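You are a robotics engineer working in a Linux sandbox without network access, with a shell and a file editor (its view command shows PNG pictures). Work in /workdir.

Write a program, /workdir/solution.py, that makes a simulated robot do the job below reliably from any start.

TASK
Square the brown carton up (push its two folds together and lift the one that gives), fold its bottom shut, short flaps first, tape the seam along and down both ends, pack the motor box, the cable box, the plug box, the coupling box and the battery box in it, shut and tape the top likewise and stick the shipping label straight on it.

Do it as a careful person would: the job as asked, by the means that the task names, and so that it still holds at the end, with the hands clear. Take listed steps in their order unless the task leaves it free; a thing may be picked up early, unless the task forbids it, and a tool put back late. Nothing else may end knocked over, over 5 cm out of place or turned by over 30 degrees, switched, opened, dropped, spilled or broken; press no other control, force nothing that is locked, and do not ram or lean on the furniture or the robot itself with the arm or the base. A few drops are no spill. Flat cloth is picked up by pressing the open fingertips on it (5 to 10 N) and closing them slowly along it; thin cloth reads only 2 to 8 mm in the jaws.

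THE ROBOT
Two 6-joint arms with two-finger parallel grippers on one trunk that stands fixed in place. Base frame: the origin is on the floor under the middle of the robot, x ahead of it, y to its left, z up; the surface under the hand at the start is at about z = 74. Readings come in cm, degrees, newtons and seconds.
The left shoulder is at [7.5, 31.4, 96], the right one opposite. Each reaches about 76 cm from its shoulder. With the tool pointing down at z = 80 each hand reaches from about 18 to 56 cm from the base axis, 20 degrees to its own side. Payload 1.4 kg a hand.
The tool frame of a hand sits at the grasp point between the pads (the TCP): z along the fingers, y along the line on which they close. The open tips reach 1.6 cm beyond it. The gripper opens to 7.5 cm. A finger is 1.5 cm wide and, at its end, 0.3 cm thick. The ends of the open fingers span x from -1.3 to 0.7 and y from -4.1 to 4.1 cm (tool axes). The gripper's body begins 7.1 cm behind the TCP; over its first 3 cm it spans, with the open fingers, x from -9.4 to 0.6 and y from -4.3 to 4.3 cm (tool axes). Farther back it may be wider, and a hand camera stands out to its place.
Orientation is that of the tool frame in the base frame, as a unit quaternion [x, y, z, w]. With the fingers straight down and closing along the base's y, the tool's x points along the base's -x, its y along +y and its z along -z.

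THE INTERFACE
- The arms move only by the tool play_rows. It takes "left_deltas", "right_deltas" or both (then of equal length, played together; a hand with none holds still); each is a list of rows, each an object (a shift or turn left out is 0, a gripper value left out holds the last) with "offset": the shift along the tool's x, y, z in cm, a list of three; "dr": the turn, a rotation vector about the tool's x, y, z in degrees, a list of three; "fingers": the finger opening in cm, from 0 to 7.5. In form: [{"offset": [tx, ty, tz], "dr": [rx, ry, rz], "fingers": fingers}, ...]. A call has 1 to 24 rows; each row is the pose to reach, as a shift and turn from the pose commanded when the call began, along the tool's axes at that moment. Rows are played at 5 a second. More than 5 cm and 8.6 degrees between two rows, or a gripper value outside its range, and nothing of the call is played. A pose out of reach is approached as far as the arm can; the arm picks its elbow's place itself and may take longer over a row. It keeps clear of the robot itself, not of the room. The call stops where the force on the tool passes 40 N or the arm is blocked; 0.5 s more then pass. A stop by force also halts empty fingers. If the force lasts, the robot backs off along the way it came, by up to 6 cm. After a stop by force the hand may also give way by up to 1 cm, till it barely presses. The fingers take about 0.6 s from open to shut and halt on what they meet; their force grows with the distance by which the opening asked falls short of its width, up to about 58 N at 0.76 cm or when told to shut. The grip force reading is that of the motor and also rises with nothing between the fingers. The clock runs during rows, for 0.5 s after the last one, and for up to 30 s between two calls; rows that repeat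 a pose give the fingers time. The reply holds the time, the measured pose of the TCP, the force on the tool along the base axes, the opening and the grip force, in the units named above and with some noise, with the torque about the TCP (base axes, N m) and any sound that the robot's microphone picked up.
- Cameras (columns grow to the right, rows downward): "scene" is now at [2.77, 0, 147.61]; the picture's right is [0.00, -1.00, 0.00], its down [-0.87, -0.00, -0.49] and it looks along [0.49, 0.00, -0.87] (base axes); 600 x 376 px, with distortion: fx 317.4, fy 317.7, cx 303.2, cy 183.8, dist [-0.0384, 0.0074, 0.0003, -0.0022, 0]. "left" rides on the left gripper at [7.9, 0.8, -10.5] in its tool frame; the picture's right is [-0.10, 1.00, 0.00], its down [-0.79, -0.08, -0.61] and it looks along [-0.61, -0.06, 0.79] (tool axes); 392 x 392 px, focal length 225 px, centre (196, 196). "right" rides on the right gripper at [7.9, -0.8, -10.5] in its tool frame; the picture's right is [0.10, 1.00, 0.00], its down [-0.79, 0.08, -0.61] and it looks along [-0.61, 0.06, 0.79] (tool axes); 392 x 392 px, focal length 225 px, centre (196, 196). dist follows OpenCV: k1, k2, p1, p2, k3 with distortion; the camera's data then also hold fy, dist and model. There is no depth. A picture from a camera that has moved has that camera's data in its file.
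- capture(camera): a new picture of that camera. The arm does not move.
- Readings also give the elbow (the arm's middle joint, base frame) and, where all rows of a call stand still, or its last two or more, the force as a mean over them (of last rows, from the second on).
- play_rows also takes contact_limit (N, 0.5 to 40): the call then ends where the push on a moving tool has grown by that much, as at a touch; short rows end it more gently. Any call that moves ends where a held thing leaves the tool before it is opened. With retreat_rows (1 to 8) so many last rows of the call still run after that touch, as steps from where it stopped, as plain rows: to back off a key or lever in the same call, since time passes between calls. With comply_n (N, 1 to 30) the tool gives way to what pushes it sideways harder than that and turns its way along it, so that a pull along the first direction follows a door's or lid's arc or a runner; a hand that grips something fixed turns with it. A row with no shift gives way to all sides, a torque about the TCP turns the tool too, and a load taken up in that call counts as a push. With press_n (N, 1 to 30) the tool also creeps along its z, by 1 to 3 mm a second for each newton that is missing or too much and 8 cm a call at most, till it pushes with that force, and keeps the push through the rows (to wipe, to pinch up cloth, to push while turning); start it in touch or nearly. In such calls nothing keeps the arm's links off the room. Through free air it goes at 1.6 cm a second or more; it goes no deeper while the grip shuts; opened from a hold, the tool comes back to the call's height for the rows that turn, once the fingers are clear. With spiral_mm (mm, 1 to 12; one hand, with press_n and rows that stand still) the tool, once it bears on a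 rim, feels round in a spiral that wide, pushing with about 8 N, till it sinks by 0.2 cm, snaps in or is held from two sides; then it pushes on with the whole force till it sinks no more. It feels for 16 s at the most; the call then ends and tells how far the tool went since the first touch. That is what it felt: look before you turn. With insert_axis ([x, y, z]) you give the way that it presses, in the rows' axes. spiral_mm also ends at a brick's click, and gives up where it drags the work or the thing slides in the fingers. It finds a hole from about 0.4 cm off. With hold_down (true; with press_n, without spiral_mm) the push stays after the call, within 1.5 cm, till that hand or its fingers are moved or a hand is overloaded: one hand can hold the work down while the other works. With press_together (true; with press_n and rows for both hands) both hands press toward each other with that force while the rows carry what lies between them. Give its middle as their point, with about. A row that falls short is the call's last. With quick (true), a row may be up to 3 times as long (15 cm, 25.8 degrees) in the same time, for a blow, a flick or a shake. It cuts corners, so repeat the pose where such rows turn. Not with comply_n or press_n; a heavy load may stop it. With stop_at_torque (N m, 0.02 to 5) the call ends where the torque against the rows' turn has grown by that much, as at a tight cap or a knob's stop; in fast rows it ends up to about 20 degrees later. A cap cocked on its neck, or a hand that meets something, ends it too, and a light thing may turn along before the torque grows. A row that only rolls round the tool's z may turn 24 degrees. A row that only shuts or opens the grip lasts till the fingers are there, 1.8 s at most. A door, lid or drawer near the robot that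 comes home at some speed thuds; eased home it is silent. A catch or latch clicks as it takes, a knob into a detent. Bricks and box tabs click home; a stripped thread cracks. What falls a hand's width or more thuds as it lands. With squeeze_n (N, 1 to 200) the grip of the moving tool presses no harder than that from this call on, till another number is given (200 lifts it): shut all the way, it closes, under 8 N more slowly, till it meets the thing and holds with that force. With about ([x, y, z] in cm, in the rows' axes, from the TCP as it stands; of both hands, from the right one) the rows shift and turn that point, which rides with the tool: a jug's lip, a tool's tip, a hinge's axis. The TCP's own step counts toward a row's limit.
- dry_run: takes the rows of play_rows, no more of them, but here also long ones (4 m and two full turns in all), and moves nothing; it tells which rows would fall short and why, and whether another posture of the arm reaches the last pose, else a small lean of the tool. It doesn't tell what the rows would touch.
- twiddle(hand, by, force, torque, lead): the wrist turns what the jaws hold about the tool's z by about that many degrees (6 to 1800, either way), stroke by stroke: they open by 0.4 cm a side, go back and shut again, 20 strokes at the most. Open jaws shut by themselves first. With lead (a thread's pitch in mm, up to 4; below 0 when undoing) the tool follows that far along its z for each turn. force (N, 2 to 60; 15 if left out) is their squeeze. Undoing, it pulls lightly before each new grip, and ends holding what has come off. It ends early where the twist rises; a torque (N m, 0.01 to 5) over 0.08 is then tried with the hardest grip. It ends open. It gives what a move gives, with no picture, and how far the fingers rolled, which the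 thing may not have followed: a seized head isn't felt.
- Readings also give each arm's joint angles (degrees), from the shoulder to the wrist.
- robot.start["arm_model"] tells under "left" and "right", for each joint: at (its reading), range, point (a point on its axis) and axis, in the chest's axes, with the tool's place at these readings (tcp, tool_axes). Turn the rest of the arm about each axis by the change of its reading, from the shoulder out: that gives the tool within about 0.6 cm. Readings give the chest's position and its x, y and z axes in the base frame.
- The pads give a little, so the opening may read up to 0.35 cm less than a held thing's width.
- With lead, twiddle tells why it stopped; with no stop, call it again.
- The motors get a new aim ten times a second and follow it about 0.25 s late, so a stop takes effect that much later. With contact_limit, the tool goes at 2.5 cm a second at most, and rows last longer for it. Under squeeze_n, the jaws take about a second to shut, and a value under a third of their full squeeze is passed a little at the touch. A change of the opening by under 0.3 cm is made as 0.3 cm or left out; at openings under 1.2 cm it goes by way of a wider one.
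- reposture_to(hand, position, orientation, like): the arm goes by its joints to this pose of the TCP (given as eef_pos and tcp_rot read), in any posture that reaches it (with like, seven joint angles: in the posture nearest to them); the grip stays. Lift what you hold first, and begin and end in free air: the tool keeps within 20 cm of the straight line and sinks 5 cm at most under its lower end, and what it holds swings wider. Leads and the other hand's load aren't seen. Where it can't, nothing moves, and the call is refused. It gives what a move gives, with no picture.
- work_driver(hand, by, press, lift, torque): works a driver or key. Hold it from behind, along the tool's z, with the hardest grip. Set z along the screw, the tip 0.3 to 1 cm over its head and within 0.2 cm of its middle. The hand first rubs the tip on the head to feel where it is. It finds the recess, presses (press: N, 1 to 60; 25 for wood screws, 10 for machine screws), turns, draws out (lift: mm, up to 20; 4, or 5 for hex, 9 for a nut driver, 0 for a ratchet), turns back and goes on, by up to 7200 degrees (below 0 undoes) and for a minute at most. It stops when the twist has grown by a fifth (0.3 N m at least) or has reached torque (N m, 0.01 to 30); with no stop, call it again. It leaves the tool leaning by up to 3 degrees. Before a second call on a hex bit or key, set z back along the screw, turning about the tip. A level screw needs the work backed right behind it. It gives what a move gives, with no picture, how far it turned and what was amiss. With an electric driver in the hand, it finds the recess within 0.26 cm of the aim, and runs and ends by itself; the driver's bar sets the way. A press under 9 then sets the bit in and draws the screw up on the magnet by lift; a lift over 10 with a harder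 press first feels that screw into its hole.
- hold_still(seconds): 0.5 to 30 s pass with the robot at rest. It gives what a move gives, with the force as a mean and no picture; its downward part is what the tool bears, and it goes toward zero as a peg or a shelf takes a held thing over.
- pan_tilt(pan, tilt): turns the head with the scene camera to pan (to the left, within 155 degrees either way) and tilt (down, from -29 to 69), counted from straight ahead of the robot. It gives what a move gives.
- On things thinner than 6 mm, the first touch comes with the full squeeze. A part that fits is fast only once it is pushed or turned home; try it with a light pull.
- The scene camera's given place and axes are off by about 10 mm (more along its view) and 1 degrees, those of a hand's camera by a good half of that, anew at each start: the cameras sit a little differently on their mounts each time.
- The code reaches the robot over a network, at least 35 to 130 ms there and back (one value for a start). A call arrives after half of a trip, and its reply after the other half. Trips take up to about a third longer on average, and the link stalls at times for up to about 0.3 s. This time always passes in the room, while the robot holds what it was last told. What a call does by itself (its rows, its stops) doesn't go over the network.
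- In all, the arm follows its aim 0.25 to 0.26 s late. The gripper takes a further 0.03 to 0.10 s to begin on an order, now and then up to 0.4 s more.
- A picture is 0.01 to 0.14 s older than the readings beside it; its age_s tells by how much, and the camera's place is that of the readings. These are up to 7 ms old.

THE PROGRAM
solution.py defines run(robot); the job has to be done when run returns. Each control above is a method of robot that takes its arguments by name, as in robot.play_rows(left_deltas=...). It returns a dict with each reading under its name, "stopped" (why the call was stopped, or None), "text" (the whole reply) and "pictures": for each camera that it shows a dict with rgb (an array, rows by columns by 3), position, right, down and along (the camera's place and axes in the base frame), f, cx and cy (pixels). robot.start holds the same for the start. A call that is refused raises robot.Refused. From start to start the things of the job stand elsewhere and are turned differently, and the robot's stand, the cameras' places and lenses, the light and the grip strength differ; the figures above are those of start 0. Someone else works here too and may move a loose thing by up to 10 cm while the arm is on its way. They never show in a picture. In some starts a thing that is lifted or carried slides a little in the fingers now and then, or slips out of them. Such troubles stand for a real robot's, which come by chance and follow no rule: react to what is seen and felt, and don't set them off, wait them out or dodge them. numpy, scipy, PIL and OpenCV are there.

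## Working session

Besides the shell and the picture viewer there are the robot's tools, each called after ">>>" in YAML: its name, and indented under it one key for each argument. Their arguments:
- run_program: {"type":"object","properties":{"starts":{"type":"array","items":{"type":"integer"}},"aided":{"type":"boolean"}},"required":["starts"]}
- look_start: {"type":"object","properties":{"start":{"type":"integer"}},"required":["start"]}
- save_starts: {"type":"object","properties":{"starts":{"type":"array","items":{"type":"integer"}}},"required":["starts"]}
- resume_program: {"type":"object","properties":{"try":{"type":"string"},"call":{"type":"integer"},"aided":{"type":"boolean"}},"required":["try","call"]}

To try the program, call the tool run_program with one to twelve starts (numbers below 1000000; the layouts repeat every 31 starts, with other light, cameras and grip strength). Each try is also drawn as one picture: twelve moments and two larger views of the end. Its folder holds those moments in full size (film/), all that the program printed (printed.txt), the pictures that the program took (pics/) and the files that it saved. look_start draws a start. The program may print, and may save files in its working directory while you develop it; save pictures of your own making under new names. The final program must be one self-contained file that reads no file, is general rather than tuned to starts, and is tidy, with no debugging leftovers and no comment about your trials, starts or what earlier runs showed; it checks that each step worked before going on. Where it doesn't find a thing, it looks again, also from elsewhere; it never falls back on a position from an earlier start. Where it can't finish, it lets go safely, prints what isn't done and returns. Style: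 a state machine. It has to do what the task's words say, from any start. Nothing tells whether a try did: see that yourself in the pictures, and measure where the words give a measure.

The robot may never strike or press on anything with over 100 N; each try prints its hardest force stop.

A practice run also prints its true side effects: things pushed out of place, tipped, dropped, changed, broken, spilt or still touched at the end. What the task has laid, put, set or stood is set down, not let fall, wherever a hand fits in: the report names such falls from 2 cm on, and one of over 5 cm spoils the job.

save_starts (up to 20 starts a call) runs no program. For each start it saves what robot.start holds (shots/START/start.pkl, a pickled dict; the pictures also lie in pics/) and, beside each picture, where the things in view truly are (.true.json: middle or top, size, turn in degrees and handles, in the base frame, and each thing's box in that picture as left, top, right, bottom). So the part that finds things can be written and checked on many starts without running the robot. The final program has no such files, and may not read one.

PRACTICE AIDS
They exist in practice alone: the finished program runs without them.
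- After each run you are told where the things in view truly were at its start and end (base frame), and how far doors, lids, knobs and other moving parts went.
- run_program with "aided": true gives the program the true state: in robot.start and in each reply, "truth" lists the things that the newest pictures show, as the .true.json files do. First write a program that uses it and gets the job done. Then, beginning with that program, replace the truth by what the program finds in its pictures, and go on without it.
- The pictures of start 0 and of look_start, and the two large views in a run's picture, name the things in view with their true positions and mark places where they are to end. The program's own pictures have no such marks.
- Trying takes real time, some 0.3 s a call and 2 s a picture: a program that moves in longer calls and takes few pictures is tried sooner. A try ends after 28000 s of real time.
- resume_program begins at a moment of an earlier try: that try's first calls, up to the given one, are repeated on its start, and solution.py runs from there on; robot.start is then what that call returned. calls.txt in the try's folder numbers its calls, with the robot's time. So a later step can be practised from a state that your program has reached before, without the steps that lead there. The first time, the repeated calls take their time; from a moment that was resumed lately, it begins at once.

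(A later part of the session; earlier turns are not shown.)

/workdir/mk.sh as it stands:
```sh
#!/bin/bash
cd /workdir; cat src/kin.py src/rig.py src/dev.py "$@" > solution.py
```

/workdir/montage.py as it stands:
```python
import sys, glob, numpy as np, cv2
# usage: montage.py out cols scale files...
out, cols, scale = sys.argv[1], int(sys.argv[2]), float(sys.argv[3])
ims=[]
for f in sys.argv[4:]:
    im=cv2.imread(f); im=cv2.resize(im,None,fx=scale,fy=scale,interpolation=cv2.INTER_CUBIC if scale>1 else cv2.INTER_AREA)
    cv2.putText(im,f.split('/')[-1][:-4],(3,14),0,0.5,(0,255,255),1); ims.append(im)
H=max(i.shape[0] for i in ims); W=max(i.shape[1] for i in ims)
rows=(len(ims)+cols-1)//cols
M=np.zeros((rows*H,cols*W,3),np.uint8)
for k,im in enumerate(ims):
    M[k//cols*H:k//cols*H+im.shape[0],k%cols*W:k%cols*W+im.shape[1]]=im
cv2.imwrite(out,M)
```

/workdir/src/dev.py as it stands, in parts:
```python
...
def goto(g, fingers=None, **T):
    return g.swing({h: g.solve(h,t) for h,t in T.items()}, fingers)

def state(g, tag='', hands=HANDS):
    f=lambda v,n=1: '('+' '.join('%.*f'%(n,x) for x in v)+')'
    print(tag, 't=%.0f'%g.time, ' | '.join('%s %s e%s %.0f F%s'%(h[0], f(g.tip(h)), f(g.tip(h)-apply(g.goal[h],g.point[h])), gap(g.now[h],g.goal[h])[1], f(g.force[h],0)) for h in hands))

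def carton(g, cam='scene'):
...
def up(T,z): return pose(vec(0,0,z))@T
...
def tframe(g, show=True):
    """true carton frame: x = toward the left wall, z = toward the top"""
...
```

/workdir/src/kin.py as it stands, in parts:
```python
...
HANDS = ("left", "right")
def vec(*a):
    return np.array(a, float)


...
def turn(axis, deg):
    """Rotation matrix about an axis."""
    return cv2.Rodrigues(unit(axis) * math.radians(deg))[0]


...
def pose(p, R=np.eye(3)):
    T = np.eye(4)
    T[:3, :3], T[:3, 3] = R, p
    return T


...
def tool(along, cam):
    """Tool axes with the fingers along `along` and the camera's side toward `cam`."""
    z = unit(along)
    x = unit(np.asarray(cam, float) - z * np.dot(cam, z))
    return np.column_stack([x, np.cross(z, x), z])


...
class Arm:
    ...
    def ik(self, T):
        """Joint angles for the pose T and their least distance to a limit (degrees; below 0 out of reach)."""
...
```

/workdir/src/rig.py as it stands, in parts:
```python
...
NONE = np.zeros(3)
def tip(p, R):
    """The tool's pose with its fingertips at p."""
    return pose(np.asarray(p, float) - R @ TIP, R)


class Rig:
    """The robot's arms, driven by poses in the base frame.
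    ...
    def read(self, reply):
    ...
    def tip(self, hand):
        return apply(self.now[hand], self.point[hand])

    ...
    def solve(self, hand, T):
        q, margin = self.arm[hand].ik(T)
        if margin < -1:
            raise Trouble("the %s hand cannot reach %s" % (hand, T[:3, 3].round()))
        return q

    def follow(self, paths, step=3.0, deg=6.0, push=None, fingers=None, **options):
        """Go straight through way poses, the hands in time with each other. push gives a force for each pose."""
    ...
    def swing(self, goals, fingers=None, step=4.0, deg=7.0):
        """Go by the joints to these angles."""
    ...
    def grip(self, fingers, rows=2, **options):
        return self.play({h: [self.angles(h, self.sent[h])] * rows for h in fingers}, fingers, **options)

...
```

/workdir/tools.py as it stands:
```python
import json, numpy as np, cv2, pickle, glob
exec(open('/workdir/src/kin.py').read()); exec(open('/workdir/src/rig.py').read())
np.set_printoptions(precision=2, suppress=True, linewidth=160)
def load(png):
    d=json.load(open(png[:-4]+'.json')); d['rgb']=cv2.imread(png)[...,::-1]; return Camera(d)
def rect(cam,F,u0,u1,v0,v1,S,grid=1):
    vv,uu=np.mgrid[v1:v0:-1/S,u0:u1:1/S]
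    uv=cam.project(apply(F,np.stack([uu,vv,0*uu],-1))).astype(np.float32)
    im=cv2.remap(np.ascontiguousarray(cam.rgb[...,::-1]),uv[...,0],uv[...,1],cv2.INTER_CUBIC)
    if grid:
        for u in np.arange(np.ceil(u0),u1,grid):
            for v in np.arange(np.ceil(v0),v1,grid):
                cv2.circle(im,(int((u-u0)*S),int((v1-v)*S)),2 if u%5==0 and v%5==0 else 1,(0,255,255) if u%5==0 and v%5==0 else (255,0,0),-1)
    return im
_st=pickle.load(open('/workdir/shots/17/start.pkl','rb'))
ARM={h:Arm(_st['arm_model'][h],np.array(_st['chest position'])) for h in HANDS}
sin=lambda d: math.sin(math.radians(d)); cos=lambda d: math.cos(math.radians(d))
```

View /workdir/start0/pics/000_scene.png

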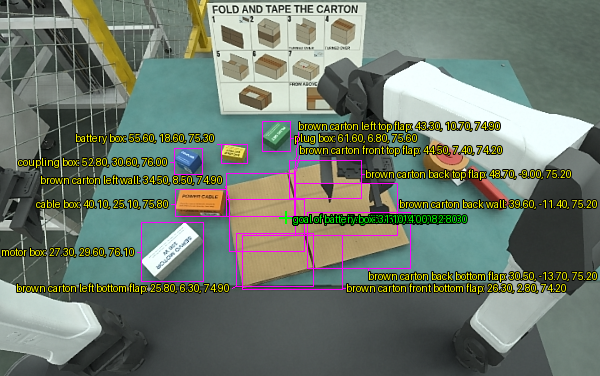

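```bash
cd /workdir && ls runs/026_start48 runs/026_start48/film view pics | head -80; cat shots/0/pics/000_scene.true.json | python3 -c "
import json,sys
d=json.load(sys.stdin)
for t in d['things']: print(t)
print([k for k in d])"
```

```text
pics:

runs/026_start48:
calls.txt
film
film.png
log2.pkl
pics
printed.txt
solution.py

runs/026_start48/film:
00_25s.png
01_31s.png
02_40s.png
03_46s.png
04_46s.png
05_50s.png
06_53s.png
07_58s.png
08_60s.png
09_63s.png
10_73s.png
11_73s.png

view:
a.png
b.png
{'name': 'brown carton', 'centre': [35.4, 5.1, 74.2], 'size': [24.0, 10.1, 0.4], 'yaw': -76.0, 'tilt': 0, 'foot_top_z': [74.0, 74.3]}
{'name': 'motor box', 'centre': [27.3, 29.6, 76.1], 'size': [12.5, 5.2, 4.3], 'yaw': 139.0, 'tilt': 0, 'foot_top_z': [74.0, 78.3], 'box': [141, 222, 203, 281]}
{'name': 'brown carton inside', 'top': [31.1, 4.0, 82.8], 'size': [22.8, 15.8], 'yaw': -76.0}
{'name': 'cable box', 'centre': [40.1, 25.1, 75.8], 'size': [11.0, 5.5, 3.6], 'yaw': -92.0, 'tilt': 0, 'foot_top_z': [74.0, 77.6], 'box': [175, 189, 226, 216]}
{'name': 'plug box', 'centre': [61.6, 6.8, 75.6], 'size': [7.0, 4.8, 3.2], 'yaw': 144.0, 'tilt': 0, 'foot_top_z': [74.0, 77.2], 'box': [262, 121, 290, 151]}
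{'name': 'coupling box', 'centre': [52.8, 30.6, 76.0], 'size': [5.2, 4.2, 4.0], 'yaw': -119.0, 'tilt': 0, 'foot_top_z': [74.0, 78.0], 'box': [174, 148, 202, 174]}
{'name': 'battery box', 'centre': [55.6, 18.6, 75.3], 'size': [6.0, 3.4, 2.6], 'yaw': 78.0, 'tilt': 0, 'foot_top_z': [74.0, 76.6], 'box': [221, 144, 247, 163]}
{'name': 'shipping label', 'centre': [74.9, -43.0, 81.5], 'size': [7.6, 11.4, 0.0], 'yaw': -65.0, 'tilt': 0, 'foot_top_z': [81.4, 81.6]}
{'name': 'brown carton back bottom flap', 'centre': [30.5, -13.7, 75.2], 'handles': [[28.1, -18.3, 75.2]], 'moves': 'turns', 'axis': [0.25, -0.97, 0.0], 'pivot': [34.7, -12.6, 75.2], 'now': 0.0, 'shut_open': [90.0, 0.0], 'box': [307, 212, 410, 268]}
{'name': 'brown carton back wall', 'centre': [39.6, -11.4, 75.2], 'moves': 'turns', 'axis': [-0.97, -0.25, 0.0], 'pivot': [42.6, -23.0, 75.0], 'now': 178.0, 'shut_open': [90.0, 0.0], 'box': [295, 183, 397, 235]}
{'name': 'brown carton front bottom flap', 'centre': [26.3, 2.8, 74.2], 'handles': [[22.0, 5.7, 74.2]], 'moves': 'turns', 'axis': [-0.25, 0.97, 0.0], 'pivot': [30.5, 3.9, 74.2], 'now': 0.0, 'shut_open': [90.0, 0.0], 'box': [242, 235, 342, 289]}
{'name': 'brown carton left bottom flap', 'centre': [25.8, 6.3, 74.9], 'handles': [[23.1, 2.8, 75.0]], 'moves': 'turns', 'axis': [0.25, -0.97, 0.03], 'pivot': [30.0, 7.4, 74.9], 'now': 0.0, 'shut_open': [90.0, 0.0], 'box': [236, 233, 313, 286]}
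{'name': 'brown carton back top flap', 'centre': [48.7, -9.0, 75.2], 'handles': [[52.1, -8.2, 75.2]], 'moves': 'turns', 'axis': [-0.25, 0.97, 0.0], 'pivot': [44.5, -10.1, 75.2], 'now': 0.0, 'shut_open': [90.0, 0.0], 'box': [289, 160, 361, 198]}
{'name': 'brown carton left wall', 'centre': [34.5, 8.5, 74.9], 'moves': 'turns', 'axis': [-0.97, -0.25, 0.0], 'pivot': [36.6, 0.3, 75.0], 'now': 2.0, 'shut_open': [90.0, 0.0], 'box': [229, 199, 304, 251]}
{'name': 'brown carton front top flap', 'centre': [44.5, 7.4, 74.2], 'handles': [[47.9, 8.3, 74.2]], 'moves': 'turns', 'axis': [0.25, -0.97, 0.0], 'pivot': [40.3, 6.4, 74.2], 'now': 0.0, 'shut_open': [90.0, 0.0], 'box': [226, 173, 295, 199]}
{'name': 'brown carton left top flap', 'centre': [43.3, 10.7, 74.9], 'handles': [[46.6, 11.6, 74.9]], 'moves': 'turns', 'axis': [-0.25, 0.97, -0.03], 'pivot': [39.1, 9.7, 74.9], 'now': 0.0, 'shut_open': [90.0, 0.0], 'box': [226, 173, 294, 216]}
['time_s', 'things']
```

View /workdir/runs/026_start48/film/11_73s.png

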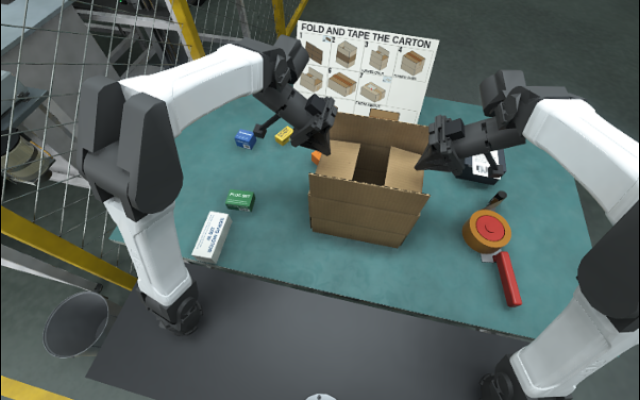

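```bash
cd /workdir && cat runs/026_start48/printed.txt; tail -20 runs/026_start48/calls.txt; ls runs/*/pics | head -120 | tr '\n' ' '
```

```text
     front [35.0, 0.0, 87.6] yaw -89.0 tilt 90; in [43.7, 0.1, 92.1] -89.0; bw=92 lw=88 rw=88 bbf=0 fbf=0 lbf=0 rbf=-0 ftf=1 ltf=0 rtf=-0
 [22, 27, 32, 33, 33, 21, 26, 31, 33, 33]
45 t=46 l (44.4 9.4 96.8) e(0.7 1.5 0.1) 3 F(-8 7 -0) | r (44.1 -9.4 96.9) e(0.4 -1.1 0.1) 2 F(-8 -6 -1)
     front [35.0, 0.1, 87.6] yaw -89.0 tilt 90; in [43.7, 0.2, 92.1] -89.0; bw=92 lw=88 rw=88 bbf=0 fbf=0 lbf=31 rbf=34 ltf=0
90 t=48 l (44.5 7.0 93.6) e(0.8 1.1 1.0) 2 F(-7 6 3) | r (44.3 -7.0 93.5) e(0.7 -0.7 0.9) 2 F(-5 -5 3)
     front [35.2, 0.1, 87.6] yaw -89.0 tilt 90; in [43.9, 0.2, 92.1] -89.0; bw=92 lw=88 rw=88 bbf=-0 fbf=-0 lbf=80 rbf=80 ltf=0
20 t=50 l (43.9 10.3 98.0) e(0.2 0.2 -0.1) 1 F(8 -1 2) | r (43.8 -10.7 97.8) e(0.2 -0.1 -0.2) 1 F(9 1 2)
     front [34.8, 0.1, 87.6] yaw -89.0 tilt 90; in [43.5, 0.2, 92.1] -89.0; bw=93 lw=87 rw=87 bbf=-0 fbf=-0 lbf=40 rbf=40 ltf=-0
120 t=53 l (44.3 5.9 90.9) e(0.7 -0.7 1.3) 3 F(-5 2 2) | r (44.4 -6.3 90.6) e(0.8 0.7 1.0) 3 F(-3 -1 4)
     front [35.2, -0.1, 87.6] yaw -89.0 tilt 90; in [43.9, 0.1, 92.1] -89.0; bw=92 lw=88 rw=88 bbf=-2 fbf=-2 lbf=111 rbf=110 ltf=-0
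150 t=54 l (44.0 7.9 88.2) e(0.4 -0.8 1.0) 2 F(-1 -3 4) | r (43.9 -8.4 87.9) e(0.3 0.7 0.6) 2 F(2 4 4)
     front [35.2, -0.1, 87.6] yaw -89.0 tilt 90; in [43.9, 0.1, 92.1] -89.0; bw=92 lw=88 rw=88 bbf=-2 lbf=143 rbf=141 ltf=-0 rtf=-0
     front [35.2, -0.1, 87.6] yaw -89.0 tilt 90; in [43.9, 0.1, 92.1] -89.0; bw=92 lw=88 rw=88 bbf=-2 lbf=145 rbf=142 ltf=-0 rtf=-0
90 t=60 l (44.1 5.5 93.0) e(0.5 -0.4 0.4) 1 F(5 -2 -1) | r (44.1 -6.1 92.8) e(0.4 0.2 0.1) 1 F(1 1 -3)
     front [35.2, -0.1, 87.6] yaw -89.0 tilt 90; in [43.8, 0.1, 92.1] -89.0; bw=92 lw=88 rw=88 bbf=-2 fbf=-2 lbf=92 rbf=91 ltf=-0
30 t=62 l (43.7 9.3 97.4) e(0.1 0.1 -0.2) 1 F(7 -2 1) | r (43.8 -9.6 97.5) e(0.1 -0.0 -0.2) 1 F(8 3 1)
     front [35.1, -0.1, 87.6] yaw -89.0 tilt 90; in [43.8, 0.1, 92.1] -89.0; bw=92 lw=88 rw=88 bbf=-2 fbf=-2 lbf=84 rbf=82 ltf=-0
     front [35.1, -0.1, 87.6] yaw -89.0 tilt 90; in [43.8, 0.1, 92.1] -89.0; bw=92 lw=88 rw=88 bbf=-2 fbf=-2 lbf=84 rbf=82 ltf=-0
30 40.1 s capture
31 43.5 s play_rows
32 45.7 s play_rows
33 45.8 s capture
34 47.6 s play_rows
35 47.6 s capture
36 49.8 s play_rows
37 49.9 s capture
38 52.9 s play_rows
39 53.0 s capture
40 54.4 s play_rows
41 54.4 s capture
42 58.0 s hold_still
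43 58.0 s capture
44 60.2 s play_rows
45 60.3 s capture
46 62.5 s play_rows
47 62.6 s capture
48 73.1 s hold_still
49 73.2 s capture
runs/002_start1/pics: 000_left.json 000_left.png 000_right.json 000_right.png 000_scene.json 000_scene.png  runs/003_start0/pics: 000_left.json 000_left.png 000_right.json 000_right.png 000_scene.json 000_scene.png 002_scene.json 002_scene.png 003_right.json 003_right.png  runs/004_start1/pics: 000_left.json 000_left.png 000_right.json 000_right.png 000_scene.json 000_scene.png 002_scene.json 002_scene.png 006_right.json 006_right.png 011_right.json 011_right.png 016_right.json 016_right.png 021_right.json 021_right.png 027_right.json 027_right.png 032_right.json 032_right.png 037_right.json 037_right.png 042_right.json 042_right.png 048_right.json 048_right.png  runs/005_start1/pics: 000_left.json 000_left.png 000_right.json 000_right.png 000_scene.json 000_scene.png 006_right.json 006_right.png 009_right.json 009_right.png 010_scene.json 010_scene.png 015_right.json 015_right.png 017_right.json 017_right.png 018_scene.json 018_scene.png 024_right.json 024_right.png 026_right.json 026_right.png 027_scene.json 027_scene.png  runs/006_start17/pics: 000_left.json 000_left.png 000_right.json 000_right.png 000_scene.json 000_scene.png 009_scene.json 009_scene.png 014_scene.json 014_scene.png 016_scene.json 016_scene.png 018_scene.json 018_scene.png 020_scene.json 020_scene.png 022_scene.json 022_scene.png 024_scene.json 024_scene.png 026_scene.json 026_scene.png 028_scene.json 028_scene.png 030_scene.json 030_scene.png 032_scene.json 032_scene.png  runs/007_start17/pics: 035_scene.json 035_scene.png 038_scene.json 038_scene.png 040_scene.json 040_scene.png 042_scene.json 042_scene.png 044_scene.json 044_scene.png 046_scene.json 046_scene.png 048_scene.json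 048_scene.png 050_scene.json 
```

```bash
cd /workdir && python3 montage.py view/a.png 4 1 runs/004_start1/pics/0{06,11,16,21,27,32,37,42}_right.png runs/005_start1/pics/0{06,09,15,17}_right.png
```

```text
(no output)
```

View /workdir/view/a.png

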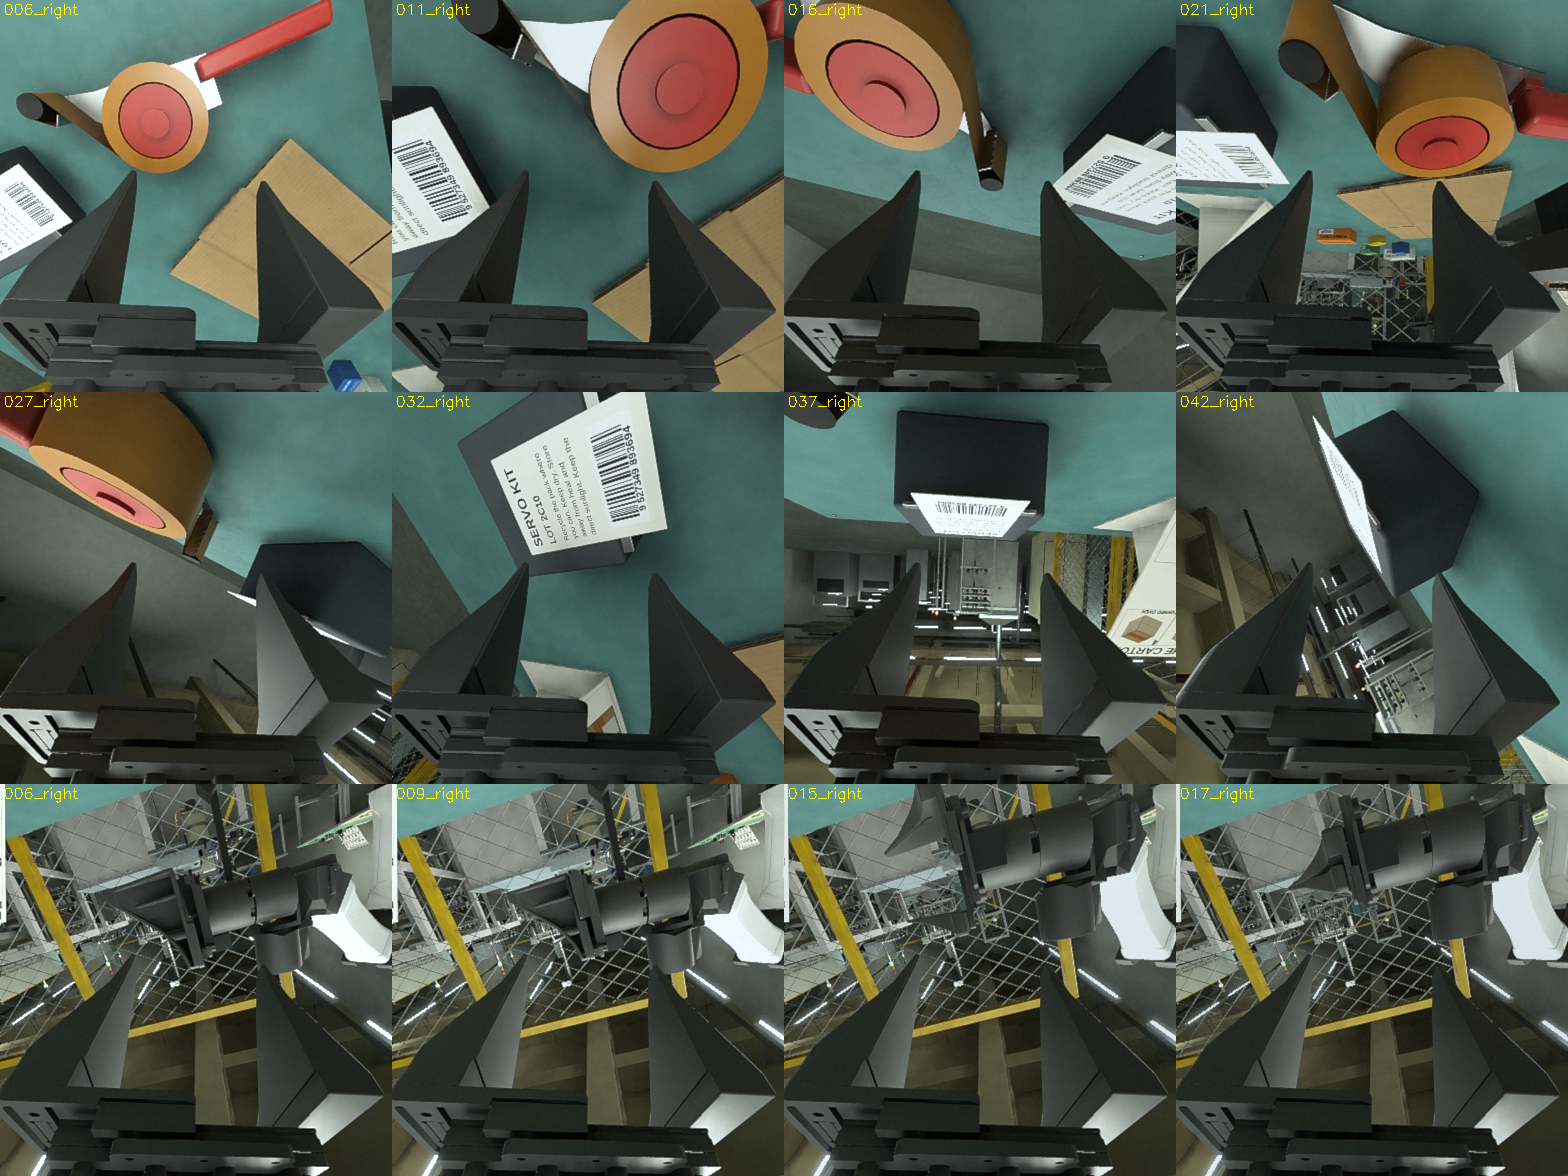

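```bash
cd /workdir && python3 - <<'E'
import cv2
a=cv2.imread('runs/004_start1/pics/048_right.png'); b=cv2.imread('runs/004_start1/pics/011_right.png')[:130,40:240]; c=cv2.imread('runs/004_start1/pics/021_right.png')[:130,80:280]
import numpy as np
A=cv2.resize(a,None,fx=2.4,fy=2.4,interpolation=cv2.INTER_CUBIC)
B=np.vstack([cv2.resize(x,(720,470),interpolation=cv2.INTER_CUBIC) for x in (b,c)])
cv2.imwrite('view/a.png',np.hstack([A[:940],B]))
E
```

```text
(no output)
```

View /workdir/view/a.png

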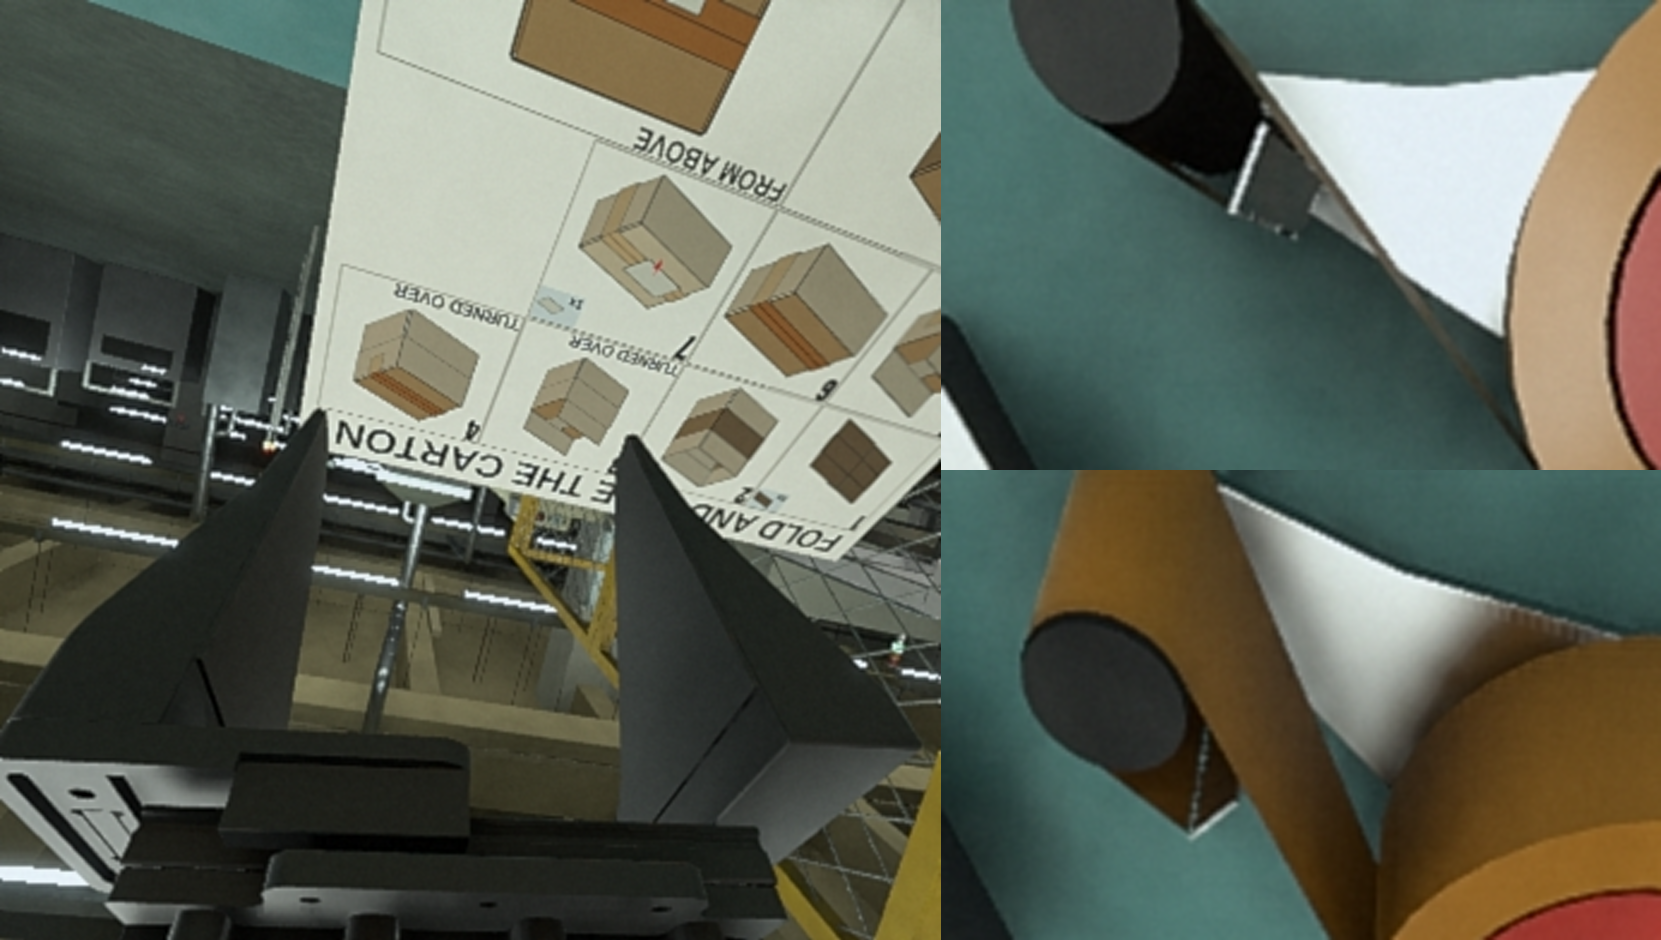

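```bash
cd /workdir && cat > /tmp/a.py <<'E'
exec(open('tools.py').read())
c=vec(43.8,0.1,87.6)
Rz=lambda a: pose(c,turn(Z,a))@pose(-c)
for name,px in (('far',8.8),('near',-8.8)):
  for h,s in (('left',1),('right',-1)):
    for rot in (90,-90):
      res=[]
      for a in range(0,80,5):
        for cam in (-1,1):
          T=pose(c+vec(px,s*9,10.5),tool(vec(0,-s*cos(a),-sin(a)),cam*Z))
          res.append((round(min([ARM[h].ik(Rz(y)@T)[1] for y in np.linspace(0,rot,4)]+[ARM[h].ik(pose(s*6*Y)@T)[1],ARM[h].ik(Rz(rot)@pose(s*6*Y)@T)[1]])),a,cam))
      print(name,h,rot,sorted(res)[-3:])
E
python3 /tmp/a.py
```

```text
far left 90 [(11, 15, -1), (12, 20, -1), (12, 25, -1)]
far left -90 [(-419, 65, -1), (-386, 70, -1), (-353, 75, -1)]
far right 90 [(-421, 65, -1), (-389, 70, -1), (-356, 75, -1)]
far right -90 [(12, 25, -1), (13, 15, -1), (13, 20, -1)]
near left 90 [(29, 45, -1), (30, 40, -1), (31, 35, -1)]
near left -90 [(-264, 65, -1), (-232, 70, -1), (-200, 75, -1)]
near right 90 [(-265, 65, -1), (-233, 70, -1), (-201, 75, -1)]
near right -90 [(29, 45, -1), (30, 40, -1), (32, 35, -1)]
```

```bash
cd /workdir && cat > exp/e11.py <<'E'
def run(robot):
    g = Rig(robot)
    F=tframe(g); c=F[:3,3]; h='left'
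    Rz=lambda a: pose(c,turn(Z,a))@pose(-c)
    T=pose(c+vec(-8.7,9,10.5),tool(vec(0,-cos(38),-sin(38)),-Z))
    g.follow({k:[pose(vec(0,s*9,0))@g.goal[k]] for k,s in (('left',1),('right',-1))})
    g.swing({'right':vec(-50,0,110,60,90,0),'left':g.solve(h,pose(vec(0,12,3))@T)},{h:5})
    g.follow({h:[pose(6*Y)@T,T]},step=1.5); state(g,'at',[h])
    g.grip({h:0},4); carton(g); print(g.opening)
    g.follow({h:[up(T,0.4)]},step=1)
    for y in (30,60,90):
        g.follow({h:[Rz(a)@up(T,0.4) for a in (y-20,y-10,y)]},step=1,deg=4); state(g,y,[h]); carton(g)
    g.grip({h:4}); g.follow({h:[g.goal[h]@pose(vec(0,0,-7))]}); print(tframe(g))
    g.swing({h:vec(-50,0,110,60,90,0)}); F=tframe(g); c=F[:3,3]
    side={'left':1,'right':-1}
    def P(h,phi,r=6.0):
        s=side[h]; a=np.interp(phi,(0,90,140),(58,35,22))
        p=vec(c[0],c[1]+s*8.7,92.7)+r*vec(0,-s*sin(phi),cos(phi))+0.3*vec(0,s*cos(phi),sin(phi))
        return tip(p,tool(vec(0,-s*sin(a),-cos(a)),s*Y))
    goto(g,{h:0 for h in HANDS},**{h:pose(side[h]*6*Y)@P(h,0) for h in HANDS})
    last=-10
    for a in (20,45,70,90,105):
        g.follow({h:[P(h,b) for b in np.linspace(last,a,4)[1:]] for h in HANDS},step=1); last=a; state(g,a); carton(g)
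    g.follow({h:[P(h,105)] for h in HANDS},push={h:-8*Z for h in HANDS}); robot.hold_still(seconds=3); state(g,'press'); carton(g)
    g.follow({h:[P(h,b) for b in (90,60,30,0,-10)] for h in HANDS},step=1,push={h:NONE for h in HANDS}); carton(g)
E
./mk.sh exp/sq.py exp/e11.py
```

```text
(no output)
```

>>> resume_program:
  try: "runs/026_start48"
  call: 46
  aided: true

```text
start 48: the program crashed; ended at 89 s after 18 calls; force stops 0; side effects: none; picture: runs/029_start48/film.png
truly, at the start (base frame, cm): brown carton middle [39.0, 8.5, 74.2], turned -90.0 degrees; motor box middle [26.4, 36.3, 76.1], turned -177.0 degrees; brown carton inside top [34.5, 8.5, 82.8], turned -90.0 degrees; cable box middle [61.4, 12.4, 75.8], turned 146.0 degrees; plug box middle [38.8, 33.5, 75.6], turned -85.0 degrees; coupling box middle [60.5, 40.1, 76.0], turned -95.0 degrees; battery box middle [65.4, 28.4, 75.3], turned -27.0 degrees; shipping label middle [64.5, -33.0, 81.5], turned -90.0 degrees; brown carton back bottom flap middle [29.6, -8.5, 75.2], turned to 0.0 degrees (shut 90.0, open 0.0); brown carton front bottom flap middle [29.6, 8.5, 74.2], turned to 0.0 degrees (shut 90.0, open 0.0); brown carton left bottom flap middle [30.0, 12.0, 74.9], turned to 0.0 degrees (shut 90.0, open 0.0); brown carton back wall middle [39.0, -8.5, 75.2], turned to 178.0 degrees (shut 90.0, open 0.0); brown carton left wall middle [39.0, 12.0, 74.9], turned to 2.0 degrees (shut 90.0, open 0.0); brown carton left top flap middle [48.0, 12.0, 74.9], turned to 0.0 degrees (shut 90.0, open 0.0); brown carton back top flap middle [48.4, -8.5, 75.2], turned to 0.0 degrees (shut 90.0, open 0.0); brown carton front top flap middle [48.4, 8.5, 74.2], turned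 to 0.0 degrees (shut 90.0, open 0.0)
truly, at the end (base frame, cm): brown carton middle [56.0, 42.6, 89.8], turned -16.0 degrees; motor box middle [26.4, 36.3, 76.1], turned -177.0 degrees; cable box middle [71.1, 39.9, 75.8], turned 152.0 degrees; plug box middle [38.8, 33.5, 75.6], turned -85.0 degrees; shipping label middle [64.5, -33.0, 81.5], turned -90.0 degrees; brown carton left wall middle [47.0, 54.1, 88.0], turned to 87.8 degrees (shut 90.0, open 0.0); brown carton left bottom flap middle [50.6, 53.2, 93.6], turned to 83.8 degrees (shut 90.0, open 0.0); brown carton left top flap middle [47.9, 53.3, 79.1], turned to 1.1 degrees (shut 90.0, open 0.0); red tape gun middle [40.4, -35.6, 76.9], turned 10.0 degrees; brown carton front bottom flap middle [55.2, 43.5, 99.1], turned to 1.3 degrees (shut 90.0, open 0.0); brown carton front top flap middle [56.7, 41.6, 80.5], turned to -1.3 degrees (shut 90.0, open 0.0); brown carton back bottom flap middle [60.6, 60.0, 98.1], turned to -1.2 degrees (shut 90.0, open 0.0); brown carton back wall middle [61.4, 59.0, 88.8], turned to 92.2 degrees (shut 90.0, open 0.0); brown carton right bottom flap middle [65.8, 49.3, 95.4], turned to 82.0 degrees (shut 90.0, open 0.0)
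truly, parts that move: brown carton back bottom flap turns from 90 (shut) to 0 (open) degrees: 0 at the start, -1.5 to 0 on the way, -1.2 at the end; brown carton front bottom flap turns from 90 (shut) to 0 (open) degrees: 0 at the start, -1.6 to 1.3 on the way, 1.3 at the end; brown carton left bottom flap turns from 90 (shut) to 0 (open) degrees: 0 at the start, 0 to 84.3 on the way, 83.8 at the end; brown carton back wall turns from 90 (shut) to 0 (open) degrees: 178 at the start, 92.1 to 178 on the way, 92.2 at the end; brown carton left wall turns from 90 (shut) to 0 (open) degrees: 2 at the start, 2 to 87.9 on the way, 87.8 at the end; brown carton left top flap turns from 90 (shut) to 0 (open) degrees: 0 at the start, 0 to 1.1 on the way, 1.1 at the end; brown carton back top flap turns from 90 (shut) to 0 (open) degrees: 0 at the start, 0 to 1.4 on the way, 1.4 at the end; brown carton front top flap turns from 90 (shut) to 0 (open) degrees: 0 at the start, -1.3 to 0 on the way, -1.3 at the end
     front [35.1, -0.1, 87.6] yaw -89.0 tilt 90; in [43.8, 0.1, 92.1] -89.0; bw=92 lw=88 rw=88 bbf=-2 fbf=-2 lbf=84 rbf=82 ftf=-0
at t=71 l (35.0 7.5 97.2) e(-0.0 0.2 -0.2) 0 F(-1 1 1)
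     front [35.4, -0.1, 87.6] yaw -90.0 tilt 90; in [44.1, 0.0, 92.1] -90.0; bw=92 lw=88 rw=88 bbf=-1 fbf=-1 lbf=84 rbf=82 btf=1 ftf=-0
{'left': 0.27, 'right': 0.0}
30 t=76 l (32.1 2.2 97.5) e(-0.4 0.2 -0.2) 2 F(6 -2 1)
     front [35.8, -4.3, 88.0] yaw -61.0 tilt 91; in [43.4, 0.0, 92.3] -61.0; bw=92 lw=88 rw=88 bbf=-1 fbf=-1 lbf=84 rbf=82 btf=1 ftf=-0 ltf=-0
60 t=79 l (32.5 -4.0 97.1) e(-0.4 0.0 -0.6) 2 F(-2 6 -4)
     front [39.1, -7.7, 87.7] yaw -31.0 tilt 90; bw=92 lw=88 rw=88 bbf=-1 fbf=-1 lbf=84 rbf=82 btf=1 ftf=-0 ltf=-0 rtf=-0
90 t=81 l (36.1 -9.0 97.5) e(-0.1 -0.1 -0.3) 1 F(-1 9 -4)
     front [43.7, -9.1, 88.0] yaw -1.0 tilt 91; bw=92 lw=88 rw=88 bbf=-1 fbf=-2 lbf=84 rbf=82 btf=1 ltf=-0 rtf=-0
     front [43.7, -9.1, 87.6] yaw -1.0 tilt 90; in [43.8, -0.4, 92.1] -1.0; bw=92 lw=88 rw=88 bbf=-1 fbf=-2 lbf=84 rbf=82 btf=1 ltf=-0
[[-1.    0.02 -0.   44.19]
 [ 0.02  1.    0.   -0.45]
 [ 0.    0.   -1.   87.62]
 [ 0.    0.    0.    1.  ]]
     front [55.9, 42.5, 89.7] yaw -16.0 tilt 93; in [57.9, 51.2, 93.7] -16.0; bw=92 lw=88 bbf=-1 fbf=1 lbf=84 rbf=82 ftf=-1 ltf=1
Traceback (most recent call last):
  File "solution.py", line 487, in run
    goto(g,{h:0 for h in HANDS},**{h:pose(side[h]*6*Y)@P(h,0) for h in HANDS})
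    ~~~~^^^^^^^^^^^^^^^^^^^^^^^^^^^^^^^^^^^^^^^^^^^^^^^^^^^^^^^^^^^^^^^^^^^^^^
  File "solution.py", line 357, in goto
    return g.swing({h: g.solve(h,t) for h,t in T.items()}, fingers)
                       ~~~~~~~^^^^^
  File "solution.py", line 262, in solve
    raise Trouble("the %s hand cannot reach %s" % (hand, T[:3, 3].round()))
<run_path>.Trouble: the left hand cannot reach [59. 67. 99.]
```

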